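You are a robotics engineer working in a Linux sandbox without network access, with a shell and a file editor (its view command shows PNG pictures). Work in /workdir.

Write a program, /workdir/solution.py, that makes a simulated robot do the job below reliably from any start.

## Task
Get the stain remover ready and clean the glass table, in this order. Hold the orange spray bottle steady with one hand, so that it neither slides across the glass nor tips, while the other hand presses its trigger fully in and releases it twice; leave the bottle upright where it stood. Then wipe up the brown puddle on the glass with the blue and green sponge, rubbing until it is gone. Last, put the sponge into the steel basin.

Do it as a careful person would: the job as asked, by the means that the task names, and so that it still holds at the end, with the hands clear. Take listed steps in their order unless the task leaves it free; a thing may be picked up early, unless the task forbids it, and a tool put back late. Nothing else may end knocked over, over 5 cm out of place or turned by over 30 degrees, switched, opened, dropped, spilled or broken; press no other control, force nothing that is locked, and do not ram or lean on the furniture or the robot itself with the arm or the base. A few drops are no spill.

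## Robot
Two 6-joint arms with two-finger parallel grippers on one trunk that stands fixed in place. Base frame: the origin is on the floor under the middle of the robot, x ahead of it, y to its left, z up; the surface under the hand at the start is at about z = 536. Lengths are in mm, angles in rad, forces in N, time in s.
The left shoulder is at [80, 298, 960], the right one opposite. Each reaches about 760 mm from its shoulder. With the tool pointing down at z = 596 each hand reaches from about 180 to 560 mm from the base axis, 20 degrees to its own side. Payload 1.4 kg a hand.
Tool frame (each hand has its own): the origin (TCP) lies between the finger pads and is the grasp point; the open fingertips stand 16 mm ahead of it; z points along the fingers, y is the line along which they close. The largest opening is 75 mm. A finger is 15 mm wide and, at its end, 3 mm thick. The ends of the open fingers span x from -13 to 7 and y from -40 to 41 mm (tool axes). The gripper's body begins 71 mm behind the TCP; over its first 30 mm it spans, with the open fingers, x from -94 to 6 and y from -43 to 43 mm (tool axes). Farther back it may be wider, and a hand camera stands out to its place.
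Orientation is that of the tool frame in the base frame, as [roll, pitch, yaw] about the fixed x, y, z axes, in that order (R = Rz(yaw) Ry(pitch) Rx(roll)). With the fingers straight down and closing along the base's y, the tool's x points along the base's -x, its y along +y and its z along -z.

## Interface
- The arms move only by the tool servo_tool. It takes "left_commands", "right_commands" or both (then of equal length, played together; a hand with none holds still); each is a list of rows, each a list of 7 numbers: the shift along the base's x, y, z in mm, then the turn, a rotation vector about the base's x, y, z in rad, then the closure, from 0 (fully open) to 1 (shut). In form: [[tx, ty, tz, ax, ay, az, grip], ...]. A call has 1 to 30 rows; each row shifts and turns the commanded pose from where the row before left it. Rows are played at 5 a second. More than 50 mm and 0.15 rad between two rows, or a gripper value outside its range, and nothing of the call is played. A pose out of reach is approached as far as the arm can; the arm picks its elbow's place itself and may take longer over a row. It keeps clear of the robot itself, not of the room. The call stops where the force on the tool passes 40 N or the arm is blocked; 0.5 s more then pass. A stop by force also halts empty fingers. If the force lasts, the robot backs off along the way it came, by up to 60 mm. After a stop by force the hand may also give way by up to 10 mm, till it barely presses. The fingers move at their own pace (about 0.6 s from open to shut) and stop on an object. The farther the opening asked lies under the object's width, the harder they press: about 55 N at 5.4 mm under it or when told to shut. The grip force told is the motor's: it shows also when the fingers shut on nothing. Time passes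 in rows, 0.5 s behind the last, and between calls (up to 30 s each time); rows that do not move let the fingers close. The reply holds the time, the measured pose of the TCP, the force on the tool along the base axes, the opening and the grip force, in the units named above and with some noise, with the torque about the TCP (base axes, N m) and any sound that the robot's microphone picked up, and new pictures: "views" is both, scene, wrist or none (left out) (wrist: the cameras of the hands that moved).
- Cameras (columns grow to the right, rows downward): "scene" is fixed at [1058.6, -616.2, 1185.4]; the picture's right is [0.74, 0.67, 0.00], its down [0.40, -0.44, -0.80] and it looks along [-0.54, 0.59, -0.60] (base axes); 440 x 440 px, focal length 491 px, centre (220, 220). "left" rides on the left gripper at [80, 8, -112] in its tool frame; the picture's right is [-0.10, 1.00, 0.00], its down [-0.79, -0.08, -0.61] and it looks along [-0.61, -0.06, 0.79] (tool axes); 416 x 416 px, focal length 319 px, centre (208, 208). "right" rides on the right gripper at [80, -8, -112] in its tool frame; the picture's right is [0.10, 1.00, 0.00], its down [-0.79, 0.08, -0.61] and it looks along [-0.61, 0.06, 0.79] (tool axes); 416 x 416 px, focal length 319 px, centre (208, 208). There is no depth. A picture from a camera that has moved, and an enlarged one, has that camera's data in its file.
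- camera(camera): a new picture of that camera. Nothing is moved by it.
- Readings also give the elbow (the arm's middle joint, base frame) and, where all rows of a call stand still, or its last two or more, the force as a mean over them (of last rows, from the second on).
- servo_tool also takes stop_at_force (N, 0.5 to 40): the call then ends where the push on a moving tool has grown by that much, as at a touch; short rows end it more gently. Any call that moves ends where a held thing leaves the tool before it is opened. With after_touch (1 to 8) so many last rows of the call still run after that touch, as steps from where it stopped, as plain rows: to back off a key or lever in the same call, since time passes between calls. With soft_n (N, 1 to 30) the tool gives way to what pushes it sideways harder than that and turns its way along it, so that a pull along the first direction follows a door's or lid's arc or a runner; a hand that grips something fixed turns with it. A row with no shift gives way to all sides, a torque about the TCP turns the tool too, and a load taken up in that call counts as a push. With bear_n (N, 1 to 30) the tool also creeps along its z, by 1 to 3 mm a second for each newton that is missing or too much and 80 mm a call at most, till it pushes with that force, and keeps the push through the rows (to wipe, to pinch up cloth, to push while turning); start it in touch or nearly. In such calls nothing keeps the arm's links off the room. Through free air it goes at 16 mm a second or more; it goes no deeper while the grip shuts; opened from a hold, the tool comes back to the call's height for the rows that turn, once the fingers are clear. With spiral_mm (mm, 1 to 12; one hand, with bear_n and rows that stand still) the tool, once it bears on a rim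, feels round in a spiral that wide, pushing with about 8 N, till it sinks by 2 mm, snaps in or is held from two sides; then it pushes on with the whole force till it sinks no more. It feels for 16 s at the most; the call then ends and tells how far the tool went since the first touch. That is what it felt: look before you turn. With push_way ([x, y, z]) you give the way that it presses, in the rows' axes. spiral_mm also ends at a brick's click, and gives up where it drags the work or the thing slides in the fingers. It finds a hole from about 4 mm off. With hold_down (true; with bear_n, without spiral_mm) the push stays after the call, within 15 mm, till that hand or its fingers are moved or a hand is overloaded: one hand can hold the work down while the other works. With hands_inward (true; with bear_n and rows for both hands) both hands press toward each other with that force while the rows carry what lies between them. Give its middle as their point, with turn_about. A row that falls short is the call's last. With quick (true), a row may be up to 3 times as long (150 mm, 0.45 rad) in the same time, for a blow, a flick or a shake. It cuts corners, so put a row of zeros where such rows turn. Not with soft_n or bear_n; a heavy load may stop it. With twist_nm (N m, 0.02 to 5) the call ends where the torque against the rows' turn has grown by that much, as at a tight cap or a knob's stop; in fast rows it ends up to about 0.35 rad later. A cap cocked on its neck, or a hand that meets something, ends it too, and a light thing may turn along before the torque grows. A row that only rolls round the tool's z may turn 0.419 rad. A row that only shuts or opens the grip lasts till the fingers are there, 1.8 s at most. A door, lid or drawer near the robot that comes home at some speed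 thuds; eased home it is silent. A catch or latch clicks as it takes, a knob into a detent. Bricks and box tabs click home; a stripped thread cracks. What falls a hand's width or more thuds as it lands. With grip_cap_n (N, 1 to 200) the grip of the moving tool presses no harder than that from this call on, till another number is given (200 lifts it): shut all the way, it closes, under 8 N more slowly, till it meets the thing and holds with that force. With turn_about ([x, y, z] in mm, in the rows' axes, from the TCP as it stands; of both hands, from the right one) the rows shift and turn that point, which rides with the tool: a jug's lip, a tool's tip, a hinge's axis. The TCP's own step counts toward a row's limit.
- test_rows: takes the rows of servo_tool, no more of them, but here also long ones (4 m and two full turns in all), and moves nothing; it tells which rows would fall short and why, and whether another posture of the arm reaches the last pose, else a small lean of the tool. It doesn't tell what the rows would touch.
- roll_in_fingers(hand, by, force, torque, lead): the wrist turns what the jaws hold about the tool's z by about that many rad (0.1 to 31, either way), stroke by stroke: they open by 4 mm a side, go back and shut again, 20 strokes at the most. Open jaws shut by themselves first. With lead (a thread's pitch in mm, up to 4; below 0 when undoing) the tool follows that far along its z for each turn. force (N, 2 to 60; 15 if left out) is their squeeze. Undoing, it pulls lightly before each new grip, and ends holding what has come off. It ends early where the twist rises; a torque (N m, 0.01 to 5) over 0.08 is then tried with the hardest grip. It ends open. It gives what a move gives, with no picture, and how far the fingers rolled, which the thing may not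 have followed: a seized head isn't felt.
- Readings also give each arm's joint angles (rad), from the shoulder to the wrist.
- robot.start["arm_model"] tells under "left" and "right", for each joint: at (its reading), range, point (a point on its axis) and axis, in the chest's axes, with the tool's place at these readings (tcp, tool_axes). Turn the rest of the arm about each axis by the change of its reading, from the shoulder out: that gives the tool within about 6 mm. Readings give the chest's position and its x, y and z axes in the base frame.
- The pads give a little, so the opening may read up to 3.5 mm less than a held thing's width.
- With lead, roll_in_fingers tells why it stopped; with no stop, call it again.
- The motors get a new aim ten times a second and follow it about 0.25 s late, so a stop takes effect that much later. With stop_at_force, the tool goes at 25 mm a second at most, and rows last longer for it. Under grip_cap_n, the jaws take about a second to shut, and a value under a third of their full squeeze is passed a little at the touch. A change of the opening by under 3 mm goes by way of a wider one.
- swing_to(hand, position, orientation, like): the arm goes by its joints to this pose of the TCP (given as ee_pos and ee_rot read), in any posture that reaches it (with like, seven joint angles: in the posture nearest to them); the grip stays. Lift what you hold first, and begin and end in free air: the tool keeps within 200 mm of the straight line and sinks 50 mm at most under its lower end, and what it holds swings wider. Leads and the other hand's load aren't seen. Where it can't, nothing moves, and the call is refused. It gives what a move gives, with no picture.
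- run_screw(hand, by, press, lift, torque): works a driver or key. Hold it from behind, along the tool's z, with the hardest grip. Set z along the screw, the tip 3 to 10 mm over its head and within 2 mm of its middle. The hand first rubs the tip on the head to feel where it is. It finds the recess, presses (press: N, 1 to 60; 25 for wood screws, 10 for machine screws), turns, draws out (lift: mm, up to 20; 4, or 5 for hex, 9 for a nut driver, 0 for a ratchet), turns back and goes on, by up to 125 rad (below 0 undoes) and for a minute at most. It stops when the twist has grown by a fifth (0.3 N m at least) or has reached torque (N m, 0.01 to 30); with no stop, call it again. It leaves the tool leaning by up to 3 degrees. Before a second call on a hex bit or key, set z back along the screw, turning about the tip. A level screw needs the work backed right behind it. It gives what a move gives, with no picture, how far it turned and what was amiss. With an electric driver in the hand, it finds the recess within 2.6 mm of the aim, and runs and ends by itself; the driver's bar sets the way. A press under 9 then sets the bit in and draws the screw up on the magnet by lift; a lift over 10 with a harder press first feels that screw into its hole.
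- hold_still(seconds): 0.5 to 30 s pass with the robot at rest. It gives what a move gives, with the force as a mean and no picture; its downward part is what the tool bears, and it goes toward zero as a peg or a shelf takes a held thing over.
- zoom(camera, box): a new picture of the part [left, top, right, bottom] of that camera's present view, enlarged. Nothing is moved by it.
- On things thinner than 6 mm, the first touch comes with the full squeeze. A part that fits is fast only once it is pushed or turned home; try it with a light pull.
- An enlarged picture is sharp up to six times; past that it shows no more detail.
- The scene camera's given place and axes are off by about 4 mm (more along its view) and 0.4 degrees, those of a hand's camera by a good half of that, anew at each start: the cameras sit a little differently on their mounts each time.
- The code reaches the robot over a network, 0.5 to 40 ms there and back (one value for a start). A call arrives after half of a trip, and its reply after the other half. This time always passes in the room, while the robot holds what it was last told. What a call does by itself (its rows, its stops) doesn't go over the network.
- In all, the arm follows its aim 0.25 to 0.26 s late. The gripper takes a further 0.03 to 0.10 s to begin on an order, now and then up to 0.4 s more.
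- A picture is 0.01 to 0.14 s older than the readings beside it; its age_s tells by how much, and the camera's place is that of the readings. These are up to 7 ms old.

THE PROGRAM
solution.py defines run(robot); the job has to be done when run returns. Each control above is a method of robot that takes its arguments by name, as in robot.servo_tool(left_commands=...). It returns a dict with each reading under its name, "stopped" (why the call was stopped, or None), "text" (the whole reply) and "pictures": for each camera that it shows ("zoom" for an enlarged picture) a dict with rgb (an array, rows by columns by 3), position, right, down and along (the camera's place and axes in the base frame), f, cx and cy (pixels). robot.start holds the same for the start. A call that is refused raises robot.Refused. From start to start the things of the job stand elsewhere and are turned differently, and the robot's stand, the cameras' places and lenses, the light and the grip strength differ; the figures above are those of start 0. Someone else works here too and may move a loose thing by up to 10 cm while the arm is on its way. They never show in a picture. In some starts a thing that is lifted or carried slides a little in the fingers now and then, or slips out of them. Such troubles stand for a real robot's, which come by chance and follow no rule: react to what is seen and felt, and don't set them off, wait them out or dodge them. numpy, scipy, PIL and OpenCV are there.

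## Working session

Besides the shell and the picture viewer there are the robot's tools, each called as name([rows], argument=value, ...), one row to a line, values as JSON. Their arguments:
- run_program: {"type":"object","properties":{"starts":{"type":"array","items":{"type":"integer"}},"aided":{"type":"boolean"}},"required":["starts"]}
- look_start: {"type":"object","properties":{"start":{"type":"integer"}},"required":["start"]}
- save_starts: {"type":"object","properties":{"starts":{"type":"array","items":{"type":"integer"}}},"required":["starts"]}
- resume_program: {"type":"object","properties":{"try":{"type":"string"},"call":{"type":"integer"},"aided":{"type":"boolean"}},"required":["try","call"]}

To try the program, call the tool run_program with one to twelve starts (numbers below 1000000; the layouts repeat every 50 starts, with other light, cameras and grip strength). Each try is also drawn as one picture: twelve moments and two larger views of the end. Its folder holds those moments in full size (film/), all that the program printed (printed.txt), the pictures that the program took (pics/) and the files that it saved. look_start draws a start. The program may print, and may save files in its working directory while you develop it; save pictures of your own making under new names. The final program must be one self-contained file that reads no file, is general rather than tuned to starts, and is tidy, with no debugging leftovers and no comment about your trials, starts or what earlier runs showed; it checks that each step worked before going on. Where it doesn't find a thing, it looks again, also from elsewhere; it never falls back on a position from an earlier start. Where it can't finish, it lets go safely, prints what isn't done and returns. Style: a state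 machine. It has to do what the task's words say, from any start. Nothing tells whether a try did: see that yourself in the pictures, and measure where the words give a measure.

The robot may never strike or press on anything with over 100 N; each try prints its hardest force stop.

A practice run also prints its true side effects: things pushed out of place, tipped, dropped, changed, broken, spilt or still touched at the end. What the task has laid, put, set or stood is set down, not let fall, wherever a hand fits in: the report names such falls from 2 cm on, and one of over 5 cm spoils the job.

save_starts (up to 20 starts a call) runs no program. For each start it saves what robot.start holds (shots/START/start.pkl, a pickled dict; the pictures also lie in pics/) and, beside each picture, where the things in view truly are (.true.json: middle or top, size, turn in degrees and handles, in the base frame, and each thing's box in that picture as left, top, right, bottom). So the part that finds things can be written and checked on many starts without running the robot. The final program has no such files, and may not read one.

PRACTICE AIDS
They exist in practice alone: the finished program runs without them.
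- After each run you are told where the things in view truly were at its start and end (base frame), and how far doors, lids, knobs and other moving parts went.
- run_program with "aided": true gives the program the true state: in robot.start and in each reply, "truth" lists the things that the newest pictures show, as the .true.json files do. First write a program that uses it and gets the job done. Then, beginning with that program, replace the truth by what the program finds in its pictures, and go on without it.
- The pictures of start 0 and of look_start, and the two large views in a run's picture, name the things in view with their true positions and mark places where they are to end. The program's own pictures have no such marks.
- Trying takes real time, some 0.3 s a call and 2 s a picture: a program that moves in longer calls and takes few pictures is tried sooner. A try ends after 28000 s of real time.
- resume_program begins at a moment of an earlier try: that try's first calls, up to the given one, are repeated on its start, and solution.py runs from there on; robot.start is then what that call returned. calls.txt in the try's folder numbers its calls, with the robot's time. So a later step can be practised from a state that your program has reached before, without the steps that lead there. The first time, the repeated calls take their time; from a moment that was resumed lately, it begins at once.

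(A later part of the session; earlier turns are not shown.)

```bash
cd /workdir; cat src/60_grasps* src/62_sponge* src/65_scout*
```

```text
# --------------------------------------------------------------------------- grasps on the bottle

HEAD_WIDTH = 24.0
TRIGGER_PIVOT, TRIGGER_TURN = np.array([34.5, 0, 203]), np.radians(20)
TRIGGER_FACE = np.array([(12.1 - drop / 6.5, y, -28.5 - drop) for drop in (0, 6.5, 13, 19.5) for y in (-6, 0, 6)])
HOLD_STANDOFF, PINCH_STANDOFF = 50.0, 45.0
HOLD_LEEWAY, PINCH_LEEWAY = (4.0, 2.0, 4.0), (2.6, 2.6, 2.6)
LEAST_MARGIN, AMPLE_MARGIN = 2.0, 7.5


@dataclass
class Grasp:
    """A tool pose in a thing's own frame, and how good it is (higher is better)."""

    tool: np.ndarray
    merit: float


@dataclass
class Pinch(Grasp):
    """A grasp round trigger and neck: its way toward the trigger, and its widths before and after the press."""

    across: np.ndarray
    released: float
    pressed: float


def head_holds():
    """Holds across the spray head, from above, from behind or from the front."""
    for degrees, flip, ahead in itertools.product(range(-90, 91, 10), (1, -1), (-22, -14, -6, 5, 17, 28, 37)):
        if flip * degrees <= 10:
            pitch = np.radians(degrees)
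            z = np.sin(pitch) * X - np.cos(pitch) * UP
            x = flip * (np.cos(pitch) * X + np.sin(pitch) * UP)
            spot = np.array([ahead, 0, 209 + ahead / 8]) - 5 * z
            yield Grasp(pose(tool_axes(z, x), spot), -abs(flip * degrees + 15) / 50 - abs(ahead + degrees / 10) / 15)


def pad_margin(points):
    """How far these points (tool frame) lie inside the outline of a finger's face."""
    x, z = points[..., 0], points[..., 2]
    return np.minimum(np.minimum(16 - z, 7 - x), (x + 5 + 0.83 * (16 - z)) / 1.3)


@functools.cache
def finger_face():
    """Points (tool frame) on the face and along the outer edges of the finger on the +y side, when it is shut."""
    def inner(z):
        return np.interp(z, (-40, -20, 16), (3, 2, 0))

    def outer(z):
        return np.interp(z, (-40, -20, 16), (17, 8, 3))

    face = [(x, inner(z), z) for z in range(16, -57, -6) for x in (*range(7, z - 21, -8), z - 21)]
    return np.array(face + [(x, outer(z), z) for z in range(16, -39, -6) for x in (7, z - 21)])


@functools.cache
def bottle_walls():
    """The planes that bound shoulder, nozzle, head and tail, which a pinch must not touch."""
    body, nozzle, head, tail = (BOTTLE.solids[k] for k in (0, 4, -2, -1))
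    return [np.unique(ConvexHull(solid).equations.round(2), axis=0)
            for solid in (body[body[:, 2] > 100], nozzle, head, tail)]


def pinch_axes(camera, slope, swing, roll):
    """The axes of a hand that comes from the bottle's left, and the way from its rear finger to its front one."""
    turned = Rotation.from_euler("yxz", [-roll, slope, -swing], degrees=True).as_matrix()
    return turned @ tool_axes(-Y, camera * UP), turned @ X


@functools.cache
def seat_pinch(camera, slope, swing, roll):
    """Where fingers that lie so cover trigger and neck and have the most room to the rest; None if there is little."""
    axes, across = pinch_axes(camera, slope, swing, roll)
    spots = np.array([height * UP - depth * axes[:, 2] for height in range(141, 169, 2) for depth in range(-10, 13, 2)])
    back = -across * (1, 1, 0) / np.hypot(*across[:2])
    neck = np.array([back * (16.4 if z > 161 else 13.5) + z * UP for z in range(142, 180, 4)])

    def touch(points, way, middle=slice(None)):
        margins = pad_margin((points - spots[:, None]) @ axes)
        covered = margins >= np.minimum(-3, margins.max(1, keepdims=True))
        return margins[:, middle].max(1), np.where(covered, (points - spots[:, None]) @ way, -np.inf).max(1)

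    def room(middle, opening):
        points = middle + np.vstack([finger_face() * (1, s, 1) + s * opening / 2 * Y for s in (-1, 1)]) @ axes.T
        return min((points @ wall[:, :3].T + wall[:, 3]).max(1).min() for wall in bottle_walls())

    ridge = TRIGGER_FACE[:, 1] == 0
    on_neck, rears = touch(neck, -across)
    on_trigger, fronts = touch(TRIGGER_PIVOT + TRIGGER_FACE, across, ridge)
    on_pressed, presseds = touch(TRIGGER_PIVOT + TRIGGER_FACE @ turn(TRIGGER_TURN * Y).T, across, ridge)
    covers = np.minimum(np.min([on_neck - 1, on_trigger, 0.8 * on_pressed], 0), AMPLE_MARGIN)
    best, pinch = LEAST_MARGIN, None
    for margin, spot, rear, front, pressed in zip(covers, spots, rears, fronts, presseds):
        for reach, opening in ((pressed, pressed + rear), (front, front + rear), (front, OPEN)):
            if margin > best:
                margin = min(margin, room(spot + (reach - rear) / 2 * across, opening))
        if margin > best:
            merit = -45 / margin - abs(roll) / 12 - (swing / 15) ** 2 - abs(slope) / 30
            best, pinch = margin, Pinch(pose(axes, spot + (front - rear) / 2 * across), merit,
                                        across, front + rear, pressed + rear)
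    return pinch


def trigger_pinches(hand, bottle):
    """Pinches from either side that the hand may reach, with one finger before the trigger and one behind the neck."""
    swings, rolls = range(-21, 36, 7), range(-20, 21, 10)
    camera_above = itertools.product([1], range(-16, 57, 8), swings, rolls)
    camera_below = itertools.product([-1], range(-16, 21, 4), swings, rolls)
    for lie, mirror in itertools.product([*camera_above, *camera_below], (np.eye(3), np.diag([1, -1, 1]))):
        axes = mirror @ pinch_axes(*lie)[0] @ mirror
        pinch = hand.room(bottle @ pose(axes, (14, 0, 157))) > -0.05 and seat_pinch(*lie)
        if pinch:
            yield replace(pinch, tool=pose(axes, mirror @ pinch.tool[:3, 3]), across=mirror @ pinch.across)


@dataclass
class Option:
    """A grasp that a hand can take: its score, and the balls over the arm as it truly lies and as it reads."""

    grasp: Grasp
    score: float
    balls: np.ndarray
    read: np.ndarray


def reachable(hand, grasps, place, standoff, opening, obstacles, least_room=0.04, least_gap=12):
    """The options among these grasps on a thing at this place, best first."""
    options = []
    for grasp in grasps:
        tool = place @ grasp.tool
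        room = hand.room(tool)
        if room > least_room and (outer_room := hand.room(backed(tool, standoff))) > -0.15:
            q = hand.arm.solve(tool)[0]
            balls = hand.arm.balls(q, opening)
            swept = np.vstack([balls[4:], balls[4:] - [*standoff * tool[:3, 2], 0]])
            gap = min(clearances(swept, obstacles).min(), gaps(balls[:4], obstacles).min())
            if gap > least_gap:
                crossing = max(0.0, q[0] - 0.8)
                repeats = sum(distance(tool, old) < 30 and angle(tool, old) < 0.25 for old in hand.tried)
                ease = 14 * min(room, 0.3) + 6 * min(outer_room, 0.05) - 30 / min(gap, 35)
                options.append(Option(grasp, grasp.merit + ease - 8 * crossing - 4 * repeats, balls,
                                      placed(hand.as_read(tool) @ np.linalg.inv(tool), balls)))
    return sorted(options, key=lambda option: -option.score)


def viewpoints(hand, thing, tool):
    """Tool poses before this one from which the hand's camera sees the whole thing, and best at a slant."""
    centre = raised(thing.place, thing.shape.size[2] / 2)[:3, 3]
    asides = itertools.product((-1, 0, 1), (-1, 0, 1), (0, 1))
    for back, share, aside in itertools.product((170, 130, 100, 75, 50), (1, 0.7, 0.35, 0), asides):
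        spot = hand.facing(shifted(backed(tool, back), 45 * np.array(aside)), centre, share)
        sight = centre - hand.eye_at(spot)[:3, 3]
        steep = np.hypot(*sight[:2]) < 0.35 * abs(sight[2])
        yield Grasp(spot, 4 * share - abs(back - 130) / 25 - 2.5 * np.linalg.norm(aside) - 4 * steep)


def pinches_beside(presser, bottle, obstacles):
    return reachable(presser, trigger_pinches(presser, bottle), bottle, PINCH_STANDOFF, OPEN, obstacles, 0.015, 5)


def teamed(hold, pinches):
    """The pinches that keep clear of the holding arm, each with the pair's score.

    The robot keeps its arms apart by their readings, so they need room as they read, too.
    """
    spaced = ((pinch, gaps(hold.balls, pinch.balls).min(), gaps(hold.read, pinch.read).min()) for pinch in pinches)
    return [(pinch.grasp, hold.score + pinch.score - 45 / min(gap, 22) - max(0, 4 - read_gap) / 3)
            for pinch, gap, read_gap in spaced if gap > 4]


def plan_pumping(holder, presser, bottle, obstacles):
    """The ways in which these hands can share the work: (hold, pinch, score)."""
    holds = reachable(holder, head_holds(), bottle, HOLD_STANDOFF, HEAD_WIDTH, obstacles, 0.015)
    pinches = pinches_beside(presser, bottle, obstacles) if holds else []
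    return [(hold, pinch, score) for hold in holds for pinch, score in teamed(hold, pinches)]
# --------------------------------------------------------------------------- plans for the sponge

SPONGE_STANDOFF, LIFT, OVER_RIM = 45.0, 45.0, BASIN_HEIGHT + 35.0
SPONGE_LEEWAY = (7.0, 4.0, 3.5)


@dataclass
class Squeeze(Grasp):
    """A grasp on the sponge, and its load once that has settled between the pads; one kind gives one load."""

    load: Load
    kind: tuple


def sponge_grasps(shape, leans=(0, -8, 8, -15, 15)):
    """Grasps from above across the sponge's width. For more reach they tilt, lean or lie off its middle."""
    tips = np.array(list(itertools.product((-5, 7), (-40, 40), [16])))
    for flip, tilt, back, lean in itertools.product((1, -1), range(-40, 21, 10), (-15, 0, 20), leans):
        upright = turn(np.radians(flip * tilt) * Y) @ tool_axes(-UP, -flip * X)
        axes = turn(np.radians(lean) * X) @ upright
        x, y, _ = axes @ (4, 0, -5) - flip * back * X
        z = shape.size[2] - 27 - (tips @ axes.T)[:, 2].min()
        yield Squeeze(pose(axes, (x, y, z)), -abs(tilt) / 12 - abs(lean) / 2 - abs(back) / 12,
                      Load(shape, pose(upright, (x, 0, z))), (tilt, back))


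def held_width(shape):
    """The opening at which the fingers hold the soft sponge without crushing it."""
    return 0.585 * shape.size[1]


def zigzag(low, high):
    """Strokes to and fro along y, lane by lane, that take the sponge over this rectangle."""
    inset = min(15.0, (high[0] - low[0]) / 2)
    lanes = np.linspace(low[0] + inset, high[0] - inset, int((high[0] - low[0] - 2 * inset) / 30) + 2)
    stroke = np.linspace(low[1] - 15, high[1] + 15, int((high[1] - low[1] + 30) / 12) + 2)
    return np.array([(x, y, 0) for x in lanes for y in (*stroke, *stroke[::-1])])


def kept_clear(shifts, balls, obstacles, margin):
    """The shifts of these balls, each drawn toward the freest one till it keeps the margin; None if none does."""
    contacts = (obstacles[None] - balls[:, None] * (1, 1, 1, -1)).reshape(-1, 4)
    contacts = contacts[np.linalg.norm(contacts[:, :3], axis=1) - contacts[:, 3] < 180]

    def room(points):
        return (cdist(points, contacts[:, :3]) - contacts[:, 3]).min(1, initial=np.inf)

    anchor = shifts[room(shifts).argmax()]
    steps = anchor + np.linspace(0, 1, 51)[:, None, None] * (shifts - anchor)
    free = np.logical_and.accumulate([room(step) > margin for step in steps]).sum(0)
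    return steps[free - 1, np.arange(len(shifts))] if free.all() else None


def rubbing(shape, track, points):
    """How well the sponge rubs each point along this track in its own axes, from 0 to 1; its edge counts little."""
    inside = (shape.size / 2 - np.abs(points[:, None] - track[1:]))[..., :2].min(2)
    return np.minimum(ramp(inside, 6, 20) @ np.linalg.norm(np.diff(track, axis=0), axis=1) / 50, 1)


def plan_wipe(hand, load, points, obstacles, margin):
    """Tool poses that rub the sponge over these points, which of the points they cover, and a score; or None."""
    plans = []
    for yaw in np.radians(range(0, 360, 15)):
        frame = standing(*points.mean(0)[:2], yaw)
        tool = frame @ load.grasp
        if hand.room(tool) < 0.1:
            continue
        q, local = hand.arm.solve(tool)[0], apply(np.linalg.inv(frame), points)
        balls = hand.arm.balls(q, held_width(load.shape), load.balls - [0, 0, 0, 14])
        shifts = kept_clear(zigzag(local.min(0), local.max(0)) @ frame[:3, :3].T, balls, obstacles, margin)
        if shifts is None:
            continue
        tools = [shifted(tool, shift) for shift in shifts]
        if all(hand.room(raised(tool, height)) > 0.03 for tool in tools[::3] for height in (-15, LIFT)):
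            rubbed = rubbing(load.shape, shifts @ frame[:3, :3], local)
            plans.append((tools, rubbed > 0.5, 300 * rubbed.mean() - abs(q[5])))
    return max(plans, key=last, default=None)


def plan_stowing(hand, load, basin, obstacles):
    """The tool pose that lays the load into the basin, and a score; or None.

    For more reach the load may touch down on one end, or else be let go just over the floor.
    """
    inward = hand.arm.inward(basin.place)
    facing = np.arctan2(inward[1], inward[0]) - heading(load.grasp)
    ways = []
    for yaw, tip in itertools.product((0, -0.2, 0.2), np.radians(range(-35, 21, 5))):
        axes = turn(tip * np.cross(inward, UP)) @ turn((facing + yaw) * UP)
        lowest = (np.vstack(load.shape.solids) @ axes.T)[:, 2].min()
        for offset, height in itertools.product(range(-12, 61, 12), (0, 10, 20)):
            place = pose(axes, offset * inward + (BASIN_FLOOR - lowest + height) * UP)
            if gaps(placed(place, load.shape.balls), BASIN.balls).min() > 0:
                fall = apply(place, load.shape.middle)[2] - load.shape.middle[2] - BASIN_FLOOR
                merit = -abs(offset) / 25 - fall / 8 - max(0, fall - 12) / 2 - height / 3
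                ways.append(Grasp(place @ load.grasp, merit))
    options = [(basin.place @ way.grasp.tool, way.score + 0.2 * min(gaps(way.balls, basin.balls).min(), 30))
               for way in reachable(hand, ways, basin.place, 0, OPEN, obstacles)]
    return max((option for option in options if hand.room(raised(option[0], OVER_RIM)) > 0.03),
               key=last, default=None)


def plan_pick(hands, sponge, obstacles, plan_use):
    """The hand and grasp that best serve a use, which `plan_use(hand, load)` plans and scores; or None."""
    options = []
    for hand in hands:
        kinds = {}
        for option in reachable(hand, sponge_grasps(sponge.shape), sponge.place, SPONGE_STANDOFF, OPEN, obstacles):
            kinds.setdefault(option.grasp.kind, option)
        for option in kinds.values():
            use = plan_use(hand, option.grasp.load)
            if use:
                options.append((hand, option.grasp, option.score + last(use)))
    return max(options, key=last, default=None)


def plan_handover(giver, taker, takings, ground, keep_off, obstacles):
    """Places of the sponge, best first, at which the giver can set it down and the taker has one of its takings.

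    They lie within the hull of the `ground` points and, if that can be done, away from the `keep_off` points.
    """
    walls = ConvexHull(ground[:, :2]).equations
    spots = level_grid(TABLE_Z, 25.0).reshape(-1, 3)
    spots = spots[(spots[:, :2] @ walls[:, :2].T + walls[:, 2]).max(1) < 0]
    spots = spots[np.max([np.linalg.norm((spots - hand.arm.root)[:, :2], axis=1) for hand in (giver, taker)], 0) < 600]
    options = []
    for spot, yaw in itertools.product(spots, np.radians(range(0, 360, 20))):
        place = standing(*spot[:2], yaw)
        giving = reachable(giver, [Grasp(giver.load.grasp, 0)], place, LIFT, OPEN, obstacles)
        if giving and gaps(placed(place, giver.load.shape.balls), obstacles).min() > 30:
            taking = reachable(taker, takings, place, SPONGE_STANDOFF, OPEN, obstacles)
            if taking:
                apart = np.linalg.norm(keep_off - spot, axis=1).min()
                options.append((place, giving[0].score + taking[0].score + min(apart, 70) / 8))
    return [place for place, _ in sorted(options, key=last, reverse=True)]


# --------------------------------------------------------------------------- keeping track of the things

class Scout:
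    """Finds the things with the scene camera or, where that fails, with a hand's, and keeps their places."""

    UNKNOWN = np.array([[450.0, 0.0, TABLE_Z + 235 - 5000, 5000.0]])
    LOOKOUTS = 5

    def __init__(self, rig):
        self.rig = rig
        self.bottle = self.basin = self.sponge = None
        self.parking = {hand: self.parking_for(hand.arm) for hand in rig.hands}

    def parking_for(self, arm):
        """The tool pose above the things at which the arm hides the least from the scene camera."""
        points = np.vstack([WORK_AREA, WORK_AREA[np.abs(WORK_AREA[:, 1]) < 220] + 180 * UP])

        def merit(tool):
            q, room = arm.solve(tool)
            balls = arm.balls(q)
            is_free = room > 0.1 and clearances(balls, self.UNKNOWN).min() > 20
            return is_free, round(unblocked(self.rig.camera.origin, points, balls).mean(), 2)

        spots = itertools.product((330, 380), (330, 430, 230), (900, 1000))
        return max((pointing_down((x, y * arm.side, z)) for x, y, z in spots), key=merit)

    def things(self, but=None):
        return [thing for thing in (self.bottle, self.basin, self.sponge) if thing and thing is not but]

    def obstacles(self, but=None):
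        """Balls over the things; till bottle and basin are found, one that covers all that may stand there."""
        return np.vstack([thing.balls for thing in self.things(but)]) if self.bottle and self.basin else self.UNKNOWN

    def park(self, hand):
        if distance(hand.reported, self.parking[hand]) > 30:
            hand.travel(hand.truly(self.parking[hand]), self.obstacles())

    def without(self, things, view):
        for thing in filter(None, things):
            view.hide(thing.place, thing.shape.solids, 6 / max(view.depth(thing.middle), 100))
        return view

    def lookouts(self, points):
        """Hands and tool poses above the things, with scores for how many of the points their cameras show."""
        points = points[::len(points) // 80 + 1]
        screens = [thing.balls for thing in self.things()]
        for hand, x, y, yaw, tilt in itertools.product(self.rig.hands, range(240, 561, 80), range(-400, 401, 80),
                                                       (-0.7, 0, 0.7), (-0.3, 0, 0.3)):
            azimuth = np.arctan2(y - hand.arm.root[1], x - hand.arm.root[0])
            tool = pointing_down((x, y, TABLE_Z + 300), azimuth + yaw) @ pose(turn(tilt * Y))
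            if hand.room(tool) > 0.1 and not any(distance(tool, old) < 100 for old in hand.tried[-2:]):
                balls = np.vstack([hand.arm.balls(hand.arm.solve(tool)[0]), self.rig.other(hand).balls()])
                hand.camera.place = hand.eye_at(tool)
                score = hand.camera.would_show(points, np.vstack([balls, *screens])).mean()
                if self.bottle:
                    score *= 1 + hand.camera.would_show(self.bottle.balls[:, :3], balls).mean() ** 4
                yield hand, tool, score - 0.03 * (abs(yaw) + abs(tilt))

    def look_over(self, points):
        """A hand's view of these points. Where the bottle shows in it, that tells how the camera truly lies."""
        lookouts = sorted(self.lookouts(points), key=last, reverse=True)
        hand = lookouts[0][0]
        tools = [tool for owner, tool, _ in lookouts if owner is hand]
        hand.tried.append(hand.travel_to_first(tools, self.obstacles()))
        view = hand.look()
        if self.bottle:
            with contextlib.suppress(Setback):
                hand.correct(hand.recognise(BOTTLE, self.bottle.place, view), self.bottle.place)
                view.place = hand.eye_at(hand.tool)
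        self.park(hand)
        return view

    def search(self, name, sight, screens):
        """What `sight` finds in the scene view, or else in hand views of the parts that were not seen yet."""
        unseen = WORK_AREA
        for attempt in range(1 + self.LOOKOUTS):
            view = self.without(screens, self.look_over(unseen) if attempt else self.rig.look())
            thing = sight(view)
            if thing:
                return thing
            unseen = unseen[~view.shows(unseen)]
            unseen = unseen if len(unseen) > 2 else WORK_AREA
        raise Setback(f"the {name} is not to be seen")

    def sight(self, shapes, view, screens):
        """The thing of one of these shapes that the view shows, or None."""
        for spot in likely_spots(shapes[0], view):
            close = view
            if view.fixed:
                close = self.without(screens, self.rig.look(spot + shapes[0].middle, 70 + shapes[0].size.max() / 2))
            thing, score = max((fit_on_table(shape, close, spot) for shape in shapes), key=last)
            if score > 0.68:
                return thing
        return None

    def sight_bottle(self, view):
        return self.sight([BOTTLE], view, [])

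    def sight_sponge(self, view):
        return self.sight(SPONGES, view, [self.bottle])

    def sight_basin(self, view):
        basin, score = find_rim(view)
        if view.fixed:
            basin, score = find_rim(self.without([self.bottle], self.rig.look(basin.middle, 190)))
        return basin if score > 0.42 else None

    def sight_again(self, thing):
        screens = [] if thing is self.bottle else [self.bottle]
        return self.sight([thing.shape], self.without(screens, self.rig.look()), screens)

    def find_bottle(self):
        self.bottle = self.search("bottle", self.sight_bottle, [])

    def find_basin(self):
        self.basin = self.search("basin", self.sight_basin, [self.bottle])

    def find_sponge(self):
        self.sponge = self.search("sponge", self.sight_sponge, [self.bottle])

    def glance(self):
        """Follows bottle and basin, as far as the scene camera sees them, in case someone has moved them."""
        view = self.rig.look()
        self.bottle = self.sight_bottle(view) or self.bottle
        self.basin = self.sight_basin(self.without([self.bottle], view)) or self.basin

    def find_puddle(self):
        """The table's cells around the puddle, and its points."""
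        stains = Stains()
        stains.add(self.without(self.things(), self.rig.look()))
        patch, whole = stains.puddle()
        if patch is not None:
            closer = Stains()
            closer.add(self.without(self.things(), self.rig.look(Stains.GRID[patch].mean(0), 170)))
            stains = closer if closer.puddle()[1] else stains
        for _ in range(self.LOOKOUTS):
            patch, whole = stains.puddle()
            if whole:
                break
            near = np.linalg.norm(Stains.GRID - self.bottle.place[:3, 3], axis=2) < 330
            wanted = ~stains.seen & (near if patch is None else stains.widened(patch, 90))
            stains.add(self.without(self.things(), self.look_over(Stains.GRID[wanted if wanted.any() else near])))
        patch, whole = stains.puddle()
        if patch is None:
            raise Setback("the puddle is not to be seen")
        region = stains.widened(patch, 14)
        return region, stains.remains(region)

    def find_remains(self, region):
        """The points of the region that are still brown."""
        stains = Stains()
        stains.add(self.without(self.things(), self.rig.look(Stains.GRID[region].mean(0), 170)))
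        covered = np.any([cdist(Stains.GRID[region], thing.balls[:, :3]).min(1) < 45 for thing in self.things()], 0)
        for _ in range(2):
            unseen = ~stains.seen[region] & ~covered
            if unseen.mean() > 0.01:
                stains.add(self.without(self.things(), self.look_over(Stains.GRID[region][unseen])))
        return stains.remains(region)

    def sponge_is_in_basin(self):
        return (shows_sponge_in(self.basin, self.rig.look(self.basin.middle, 190)) or
                shows_sponge_in(self.basin, self.look_over(apply(self.basin.place, ring(30, 50, 50)))))
```

```bash
cd /workdir; cat src/50_motion* src/40_finding*; cat build.sh faults.sh; ls dev
```

```text
# --------------------------------------------------------------------------- moving

class Setback(Exception):
    """A step did not work out; it may be tried again."""


@dataclass
class Load:
    """What a hand holds, and the tool's pose in that thing's frame."""

    shape: Shape
    grasp: np.ndarray

    @property
    def balls(self):
        return placed(np.linalg.inv(self.grasp), self.shape.balls)


class Hand:
    """Drives one arm and its camera.

    The joints stick, so each is aimed past its goal by its slack. The tool lies off its reading by `twist` and
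    `shift`, as the camera last measured them; all poses given to a hand or told by it have that error taken out.
    """

    FINEST_STEP = np.array([1.2, 1.2, 2.0, 2.5, 3.0, 6.0]) / 1000

    def __init__(self, rig, name):
        self.rig, self.name = rig, name
        self.arm = Arm(rig.robot.start, name)
        self.command, self.closure = self.reported, 0.0
        self.twist, self.shift = np.eye(3), np.zeros(3)
        self.load, self.tried = None, []
        self.camera = Camera(rig.robot.start["pictures"][name])
        self.mount = np.linalg.inv(self.reported) @ self.camera.place
        self.mount_errors = [(np.zeros(3), 0.01)]

    @property
    def reported(self):
        reading = self.rig.reading
        return pose(Rotation.from_euler("xyz", reading[self.name + "_ee_rot"]).as_matrix(),
                    reading[self.name + "_ee_pos"])

    @property
    def tool(self):
        return self.truly(self.reported)

    @property
    def q(self):
        return self.arm.solve(self.reported)[0]

    @property
    def opening(self):
        return self.rig.reading[self.name + "_opening"]

    @property
    def squeeze(self):
        return self.rig.reading[self.name + "_grip_force"]

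    @property
    def cargo(self):
        return None if self.load is None else self.load.balls

    def holds(self):
        """Whether the fingers press on the load. They may ease off it for a moment, so a no is read again."""
        for _ in range(4):
            if self.squeeze > 2 and self.opening > held_width(self.load.shape) - 6:
                return True
            self.rig.call("hold_still", seconds=0.5)
        return False

    def balls(self, q=None):
        """Balls over the arm as it truly lies when it reads these joint angles, or its present ones."""
        tool = self.tool if q is None else self.truly(self.arm.tool(q))
        return self.arm.balls(self.arm.solve(tool)[0], self.opening, self.cargo)

    def truly(self, read):
        return pose(self.twist @ read[:3, :3], read[:3, 3] + self.shift)

    def as_read(self, tool):
        return pose(self.twist.T @ tool[:3, :3], tool[:3, 3] - self.shift)

    def room(self, tool):
        return self.arm.solve(self.as_read(tool))[1]

    def rows(self, aims, closures):
        """The robot's arguments for going on from the commanded pose through these poses."""
        rows = [[*(aim - begin)[:3, 3], *turn_between(begin, aim), closure]
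                for begin, aim, closure in zip([self.command, *aims], aims, closures)]
        return {self.name + "_commands": np.round(rows, 6).tolist()}

    def play(self, aims, closures, retries=25, **options):
        """Commands these tool poses, as the robot reads them, one a row.

        The robot also stops for a held thing that has only eased off a pad for a moment; the move then goes on.
        Where it stops or falls short, it takes up its commanded pose anew from where the arm is.
        """
        steps = []
        for begin, aim, closure in zip([self.command, *aims], aims, closures):
            count = int(max(distance(begin, aim) / 48, angle(begin, aim) / 0.145)) + 1
            steps += [(between(begin, aim, k / count), closure) for k in range(1, count + 1)]
        for first in range(0, len(steps), 30):
            part = steps[first:first + 30]
            reply = self.rig.call("servo_tool", **self.rows(*zip(*part)), **options)
            stop, (aim, self.closure) = reply["stopped"], part[-1]
            self.command = self.reported if stop or "out of reach" in reply["text"] else aim
            eased = re.search(r"row (\d+).*left the tool", stop or "")
            if eased and retries and (self.load is None or self.holds()):
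                self.play(*zip(*steps[first + int(eased[1]) - 1:]), retries - 1, **options)
                return
            if stop or distance(self.command, aim) > 20:
                raise Setback(f"the {self.name} arm {stop or 'fell short'}")

    def follow(self, path, closures=None, touching=False, lead=1.0, **options):
        """Takes the arm through these joint angles, one set a row, each aimed `lead` times its slack ahead.

        In free air, where the joints come to rest tells what the robot truly holds as its commanded pose.
        """
        goal, way, aims = self.q, np.zeros(6), []
        for q in path:
            moves = np.abs(q - goal) > self.FINEST_STEP
            goal, way, slack = np.where(moves, q, goal), np.where(moves, np.sign(q - goal), way), self.arm.slack(q)
            aims.append(np.clip(goal + lead * way * slack, self.arm.low, self.arm.high))
        self.play([self.arm.tool(aim) for aim in aims], closures or [self.closure] * len(aims), **options)
        if not touching:
            held = self.q + np.where(way != 0, way * slack, np.clip(aims[-1] - self.q, -slack, slack))
            self.command = between(self.command, self.arm.tool(held), 0.3)

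    def joints_for(self, tool):
        q = self.arm.nearest(self.as_read(tool))
        if q is None:
            raise Setback(f"the {self.name} arm does not reach there")
        return q

    def glide(self, goal, step=10.0, tolerance=None, touching=False):
        """Moves in a straight line and, with a tolerance (mm), corrects till it is there."""
        begin = self.tool
        count = int(max(distance(begin, goal) / step, angle(begin, goal) / 0.1)) + 1
        path = [self.joints_for(between(begin, goal, k / count)) for k in range(1, count + 1)]
        self.follow(path, touching=touching)
        aim = self.arm.tool(path[-1])
        for attempt in range(6 if tolerance else 0):
            if max(distance(self.reported, aim), 60 * angle(self.reported, aim)) < tolerance + 0.35 * attempt:
                break
            self.follow(path[-1:], lead=0.9)

    def withdraw(self, offset):
        """Moves straight by the offset, or by as much of it as the arm reaches."""
        for share in (1.0, 0.7, 0.4):
            if self.arm.nearest(shifted(self.reported, share * offset)) is not None:
                self.glide(shifted(self.tool, share * offset))
                return

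    def can_follow(self, path):
        """Whether the robot, which keeps clear of itself, takes the arm along these joint angles."""
        aims = [self.arm.tool(q) for q in path[::-(len(path) // 30 + 1)][::-1]]
        return "short" not in self.rig.call("test_rows", **self.rows(aims, [self.closure] * len(aims)))["text"]

    def can_enter(self, tool):
        """Whether the arm can come onto this tool pose along its fingers."""
        path = [self.arm.nearest(self.as_read(backed(tool, back))) for back in (40, 20, 0)]
        return all(q is not None for q in path) and self.can_follow(path)

    def route(self, goal, obstacles):
        """Joint angles in small steps that lead to the goal past the obstacles, or None."""
        try:
            end = self.joints_for(goal)
        except Setback:
            return None
        paths = plan_routes(self.arm, self.q, end, lambda q: clearances(self.balls(q), obstacles))
        return next(filter(self.can_follow, itertools.islice(paths, 6)), None)

    def travel_to_first(self, goals, obstacles):
        """Moves to the first of these goals that has a route clear of the obstacles and the other arm, and gives it."""
        obstacles = np.vstack([obstacles, self.rig.other(self).balls()])
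        for goal in goals[:15]:
            path = self.route(goal, obstacles)
            if path:
                self.follow(path[1:-3:2] + path[-3:])
                return goal
        raise Setback(f"the {self.name} arm has no free route")

    def travel(self, goal, obstacles):
        self.travel_to_first([goal], obstacles)

    def rest(self):
        """Aims each joint where it is, so that its friction holds it either way."""
        self.play([self.reported], [self.closure])

    def set_jaws(self, opening, force=None):
        options, rows = ({}, 3) if force is None else ({"grip_cap_n": force}, 7)
        self.play([self.command] * rows, [closure_for(opening)] * rows, **options)

    def check_mount(self, picture):
        """Notes how far the open fingers show from where the camera's stated place puts them."""
        view, tool = View(picture), self.reported
        view.seen[int(view.project(apply(tool, (7, 0, -22)))[1]):] = 0
        spread = np.array([3, 3, 3, 0.001, 0.001, 0.001])
        place, found = fit_shape(fingers_shape(self.opening), view, tool, spread, (10, 6, 4, 3))
        self.mount_errors.append((apply(np.linalg.inv(tool), place[:3, 3]), found ** 4))

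    def eye_at(self, tool):
        errors, weights = zip(*self.mount_errors)
        return tool @ shifted(self.mount, -np.average(errors, 0, weights))

    def look(self):
        picture = self.rig.picture("camera", camera=self.name)
        if self.opening > OPEN - 3 and len(self.mount_errors) < 6:
            self.check_mount(picture)
        gripper = picture["rgb"][-70:-5, 60:-60]
        view = View(picture, colour_cast(gripper))
        view.place = self.eye_at(self.tool)
        view.hide(self.tool, hand_solids(self.opening), 0.02)
        view.hide_balls(self.rig.other(self).balls())
        if self.load:
            view.hide(self.tool @ np.linalg.inv(self.load.grasp), self.load.shape.solids, 0.04)
        return view

    def facing(self, tool, point, share):
        """The tool pose turned by this share of what brings the point into the free middle of the hand's picture."""
        eye = self.eye_at(tool)
        return swung(tool, eye[:3, 3], eye[:3, :3] @ (0, -0.18, 1), point - eye[:3, 3], share)

    def recognise(self, shape, guess, view=None, roughly=True):
        """The place at which the hand sees a thing, of which it has a rough or a close guess."""
        view = view or self.look()
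        if roughly:
            place, score = max((fit_shape(shape, view, start, np.array([12, 12, 12, 0.06, 0.06, 0.08]))
                                for start in (guess, slide_onto(shape, view, guess, 70))), key=last)
        else:
            place, score = fit_shape(shape, view, guess, np.array([3, 3, 3, 0.02, 0.02, 0.02]), (12, 8, 5, 4, 3, 3))
        if score < (0.55 if roughly else 0.45):
            raise Setback(f"the {self.name} hand does not see the {shape.tint} thing where it was")
        return place

    def settle(self, shape, seen, grasp, leeway):
        """Corrects the hand till it is within the leeway (mm along its axes) of its grasp on the thing it sees."""
        for share in (0.5, 0.65, 0.8, 1.0, 1.3):
            miss = apply(np.linalg.inv(seen @ grasp), self.tool[:3, 3])
            if (np.abs(miss) < share * np.array(leeway)).all():
                return seen
            self.glide(seen @ grasp, 8, tolerance=1.0)
            seen = self.recognise(shape, seen, roughly=False)
        raise Setback(f"the {self.name} hand stays {np.linalg.norm(miss):.0f} mm off its grasp")

    def correct(self, seen, place):
        """Takes the hand to lie so that a thing which shows at `seen` is at `place`."""
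        tool = place @ np.linalg.inv(seen) @ self.tool
        self.twist, self.shift = tool[:3, :3] @ self.reported[:3, :3].T, tool[:3, 3] - self.reported[:3, 3]

    def level_on(self, seen):
        """Corrects the hand's lean and height by a thing that stands on the table, and gives the thing's place."""
        place = levelled(seen, self.tool[:3, 3])
        self.correct(seen, place)
        return place


def closure_for(opening):
    return float(np.clip(1 - opening / OPEN, 0, 1))


class Rig:
    """The robot with its newest readings."""

    def __init__(self, robot):
        self.robot = robot
        self.reading = dict(robot.start)
        self.camera = View(robot.start["pictures"]["scene"])
        self.cast = colour_cast(self.camera.sample(self.camera.colour, self.camera.project(WORK_AREA)))
        self.left, self.right = Hand(self, "left"), Hand(self, "right")
        self.hands = (self.left, self.right)

    def other(self, hand):
        return self.right if hand is self.left else self.left

    def call(self, control, **arguments):
        try:
            reply = getattr(self.robot, control)(**arguments)
        except self.robot.Refused as refusal:
            raise Setback(f"{control} was refused: {refusal}") from refusal
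        self.reading.update(reply)
        return reply

    def picture(self, control, **arguments):
        return next(iter(self.call(control, **arguments)["pictures"].values()))

    def look(self, around=None, radius=0.0):
        """The scene camera's view, or its part within the radius of a point, without what the arms hide."""
        if around is None:
            picture = self.picture("camera", camera="scene")
        else:
            half = np.clip(radius * self.camera.focal / self.camera.depth(around), 30, self.camera.size.min() / 2)
            middle = np.clip(self.camera.project(around), half, self.camera.size - half)
            picture = self.picture("zoom", camera="scene", box=[*(middle - half).tolist(), *(middle + half).tolist()])
        view = View(picture, self.cast, fixed=True)
        for hand in self.hands:
            view.hide_balls(hand.balls() + [0, 0, 0, 6])
        return view


# --------------------------------------------------------------------------- finding things

AREA = np.array([[150.0, -560.0], [900.0, 600.0]])
WORK_AREA = np.array([(x, y, TABLE_Z + 20) for x in range(310, 800, 40) for y in range(-440, 441, 40)
                      if np.hypot(x, y) < 780])


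def level_grid(height, step):
    """Points over the whole area, as rows along y and columns along x."""
    xs, ys = np.meshgrid(*(np.arange(low, high, step) for low, high in AREA.T))
    return np.dstack([xs, ys, np.full(xs.shape, height)])


def peaks(scores, points, count, apart):
    """The best points that lie at least so far apart, with their scores."""
    scores, points = scores.ravel().copy(), points.reshape(-1, 3)
    for _ in range(count):
        best = scores.argmax()
        yield points[best], float(scores[best])
        scores[np.linalg.norm(points - points[best], axis=1) < apart] = -np.inf


def likely_spots(shape, view):
    """Places on the table where a patch of the shape's tint and size stands out."""
    grid = level_grid(TABLE_Z, 8.0)
    sideways = np.cross(grid - view.origin, UP)
    sideways /= np.linalg.norm(sideways, axis=2, keepdims=True) + 1e-9

    def tint(marks):
        points = np.stack([grid + side * sideways + height * UP for side, height in marks])
        return view.sample(view.tints[shape.tint] * view.seen, view.project(points)).mean(0)

    inside = [(side * near, height) for near, _, height in shape.girths for side in (-1, 0, 1)]
    outside = [(side * far, height) for _, far, height in shape.girths for side in (-1, 1)]
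    return [spot for spot, score in peaks(tint(inside) - tint(outside), grid, 3, 70) if score > 0.25]


def fit_on_table(shape, view, spot):
    """The shape as it best stands near the spot, and how well it fits there."""
    def stood(place, yaw):
        return standing(*view.on_level(apply(place, shape.middle), TABLE_Z + shape.middle[2])[:2], yaw)

    reach = 35 * view.focal / view.depth(spot)
    guesses = sorted((stood(slide_onto(shape, view, standing(*spot[:2], yaw), reach), yaw)
                      for yaw in np.arange(0, shape.period, np.pi / 8)), key=lambda guess: -cover(shape, view, guess))
    spread = np.array([12, 12, 4, 0.005, 0.005, 0.3] if view.fixed else [12, 12, 11, 0.07, 0.07, 0.3])
    fits = [fit_shape(shape, view, guess, spread, (14, 10, 7, 5, 4, 3)) for guess in guesses[:len(guesses) // 3 + 1]]
    place, score = max(fits, key=last)
    return Thing(shape, stood(place, heading(place)) if view.fixed else levelled(place, view.origin)), score


def find_rim(view):
    """The basin, and how well the part of its rim that is in view shows."""
    step = 2.0
    grid = level_grid(TABLE_Z + BASIN_HEIGHT, step)
    image = np.log(view.sample(view.colour.mean(2), view.project(grid)) + 12)
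    seen = cv2.erode(view.shows(grid).astype(np.float32), disc(2))
    slope = (cv2.Sobel(image, cv2.CV_32F, 1, 0) + 1j * cv2.Sobel(image, cv2.CV_32F, 0, 1)) / 8
    edges = seen * slope ** 2 / (np.abs(slope) ** 2 + 0.012 ** 2)
    span = np.arange(-BASIN_RADIUS - 12, BASIN_RADIUS + 12.1, step)
    offsets = span[None, :] + 1j * span[:, None]
    band = np.exp(-0.5 * ((np.abs(offsets) - BASIN_RADIUS) / 2.5) ** 2)
    radial = band * np.exp(2j * np.angle(offsets))

    def along_rim(values, weights):
        return cv2.filter2D(values.astype(np.float32), -1, (weights / band.sum()).astype(np.float32),
                            borderType=cv2.BORDER_CONSTANT)

    scores = along_rim(edges.real, radial.real) + along_rim(edges.imag, radial.imag)
    middle, score = next(peaks(scores / np.maximum(along_rim(seen, band), 0.5), grid, 1, 0))
    return Thing(BASIN, standing(*middle[:2], 0)), score


def shows_sponge_in(basin, view):
    """Whether a good part of the sponge shows within the basin's rim."""
    inside = np.zeros(view.seen.shape, np.uint8)
    view.paint(inside, apply(basin.place, ring(BASIN_HEIGHT, BASIN_RADIUS - 10, BASIN_RADIUS - 10)), 1)
    pixel = view.depth(basin.place[:3, 3]) / view.focal
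    return ((view.tints["blue-green"] > 0.8) * view.seen * inside).sum() * pixel ** 2 > 1200


class Stains:
    """A map of the table's level, put together from several views: what has been seen, and how brown it is."""

    CELL, FAINT, STRONG = 2.0, 0.2, 0.36
    GRID = level_grid(TABLE_Z, CELL)

    def __init__(self):
        self.seen = np.zeros(self.GRID.shape[:2], bool)
        self.tone = np.zeros(self.seen.shape)

    def add(self, view):
        rays = self.GRID - view.origin
        seen = self.widened(view.shows(self.GRID) & (-rays[..., 2] > 0.4 * np.linalg.norm(rays, axis=2)), -2)
        red, _, blue = cv2.split(view.sample(view.colour, view.project(self.GRID)))
        tone = cv2.GaussianBlur(np.log((red + 8) / (blue + 8)), (0, 0), 0.7)
        glass = seen & (np.abs(tone) < 0.25)
        if glass.any():
            fresh = seen & ~self.widened(self.seen, -6)
            self.tone[fresh] = np.maximum(self.tone, tone - np.median(tone[glass]))[fresh]
            self.seen |= seen

    def widened(self, cells, by):
        change = cv2.dilate if by > 0 else cv2.erode
        return change(cells.astype(np.uint8), disc(abs(by) / self.CELL)) > 0

    def patches(self, cells, least_area):
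        count, labels, stats, _ = cv2.connectedComponentsWithStats(cells.astype(np.uint8))
        return [labels == k for k in range(1, count) if stats[k, cv2.CC_STAT_AREA] * self.CELL ** 2 >= least_area]

    def puddle(self):
        """The thickest compact brown patch with clean glass around it (or None), and whether it is a whole puddle."""
        def thickness(patch):
            return cv2.distanceTransform(patch.astype(np.uint8), cv2.DIST_L2, 3).max() * self.CELL

        def stands_alone(patch):
            around = self.tone[self.widened(patch, 24) & ~self.widened(patch, 8) & self.seen]
            return np.ptp(self.GRID[patch], axis=0).max() < 180 and (around > 0.15).sum() < 0.15 * around.size

        def is_whole(patch):
            return thickness(patch) > 25 and self.seen[self.widened(patch, 4) & ~patch].mean() > 0.85

        filled = self.widened(self.widened(self.tone > self.STRONG, 4), -4)
        patch = max(filter(stands_alone, self.patches(filled, 200)), key=thickness, default=None)
        return patch, patch is not None and is_whole(patch)

    def remains(self, region):
        """The points of the clearly brown patches that lie mostly in the region."""
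        patches = [patch for patch in self.patches((self.tone > self.FAINT) & self.widened(region, 70), 8)
                   if region[patch].mean() > 0.6 and self.tone[patch].max() > self.STRONG]
        return self.GRID[np.any([np.zeros_like(region), *patches], axis=0)]


#!/bin/bash
cd /workdir; cat "$@" > solution.py; python3 -m py_compile solution.py
#!/bin/bash
cd /workdir; sed "s/FAULTS_HERE/$1/" dev/fault.py > /tmp/fault.py; ./build.sh src/[0-9]* dev/log.py /tmp/fault.py
aik.py
chatter.py
clear.py
common.py
cover.py
creep.py
exp_close.py
exp_fric.py
exp_grip.py
exp_grip2.py
exp_joint.py
exp_meet.py
exp_noise.py
exp_pump.py
exp_pump2.py
exp_self.py
exp_servo.py
exp_slow.py
exp_sync.py
exp_var.py
exp_wipe.py
exp_zoom.py
fault.py
fing.py
ik0.py
kin.py
lib.py
log.py
mktab.py
overlay.py
pics.py
plan0.py
puddles.pkl
pumplog.py
pumpsum.py
shape.py
showfit.py
t.py
t1.py
t2.py
t21.py
t22.py
tab-1.pkl
tab1.pkl
tall.py
tcast.py
tcast2.py
tcast3.py
tcast4.py
terr.py
tfind.py
tfind2.py
tfind3.py
tmeet.py
tpark.py
tpinch.py
tpinch2.py
tplan.py
tpump.py
tpump2.py
troute.py
tsee.py
tstain.py
ttab.py
tz2.py
tzoom.py
u.py
```

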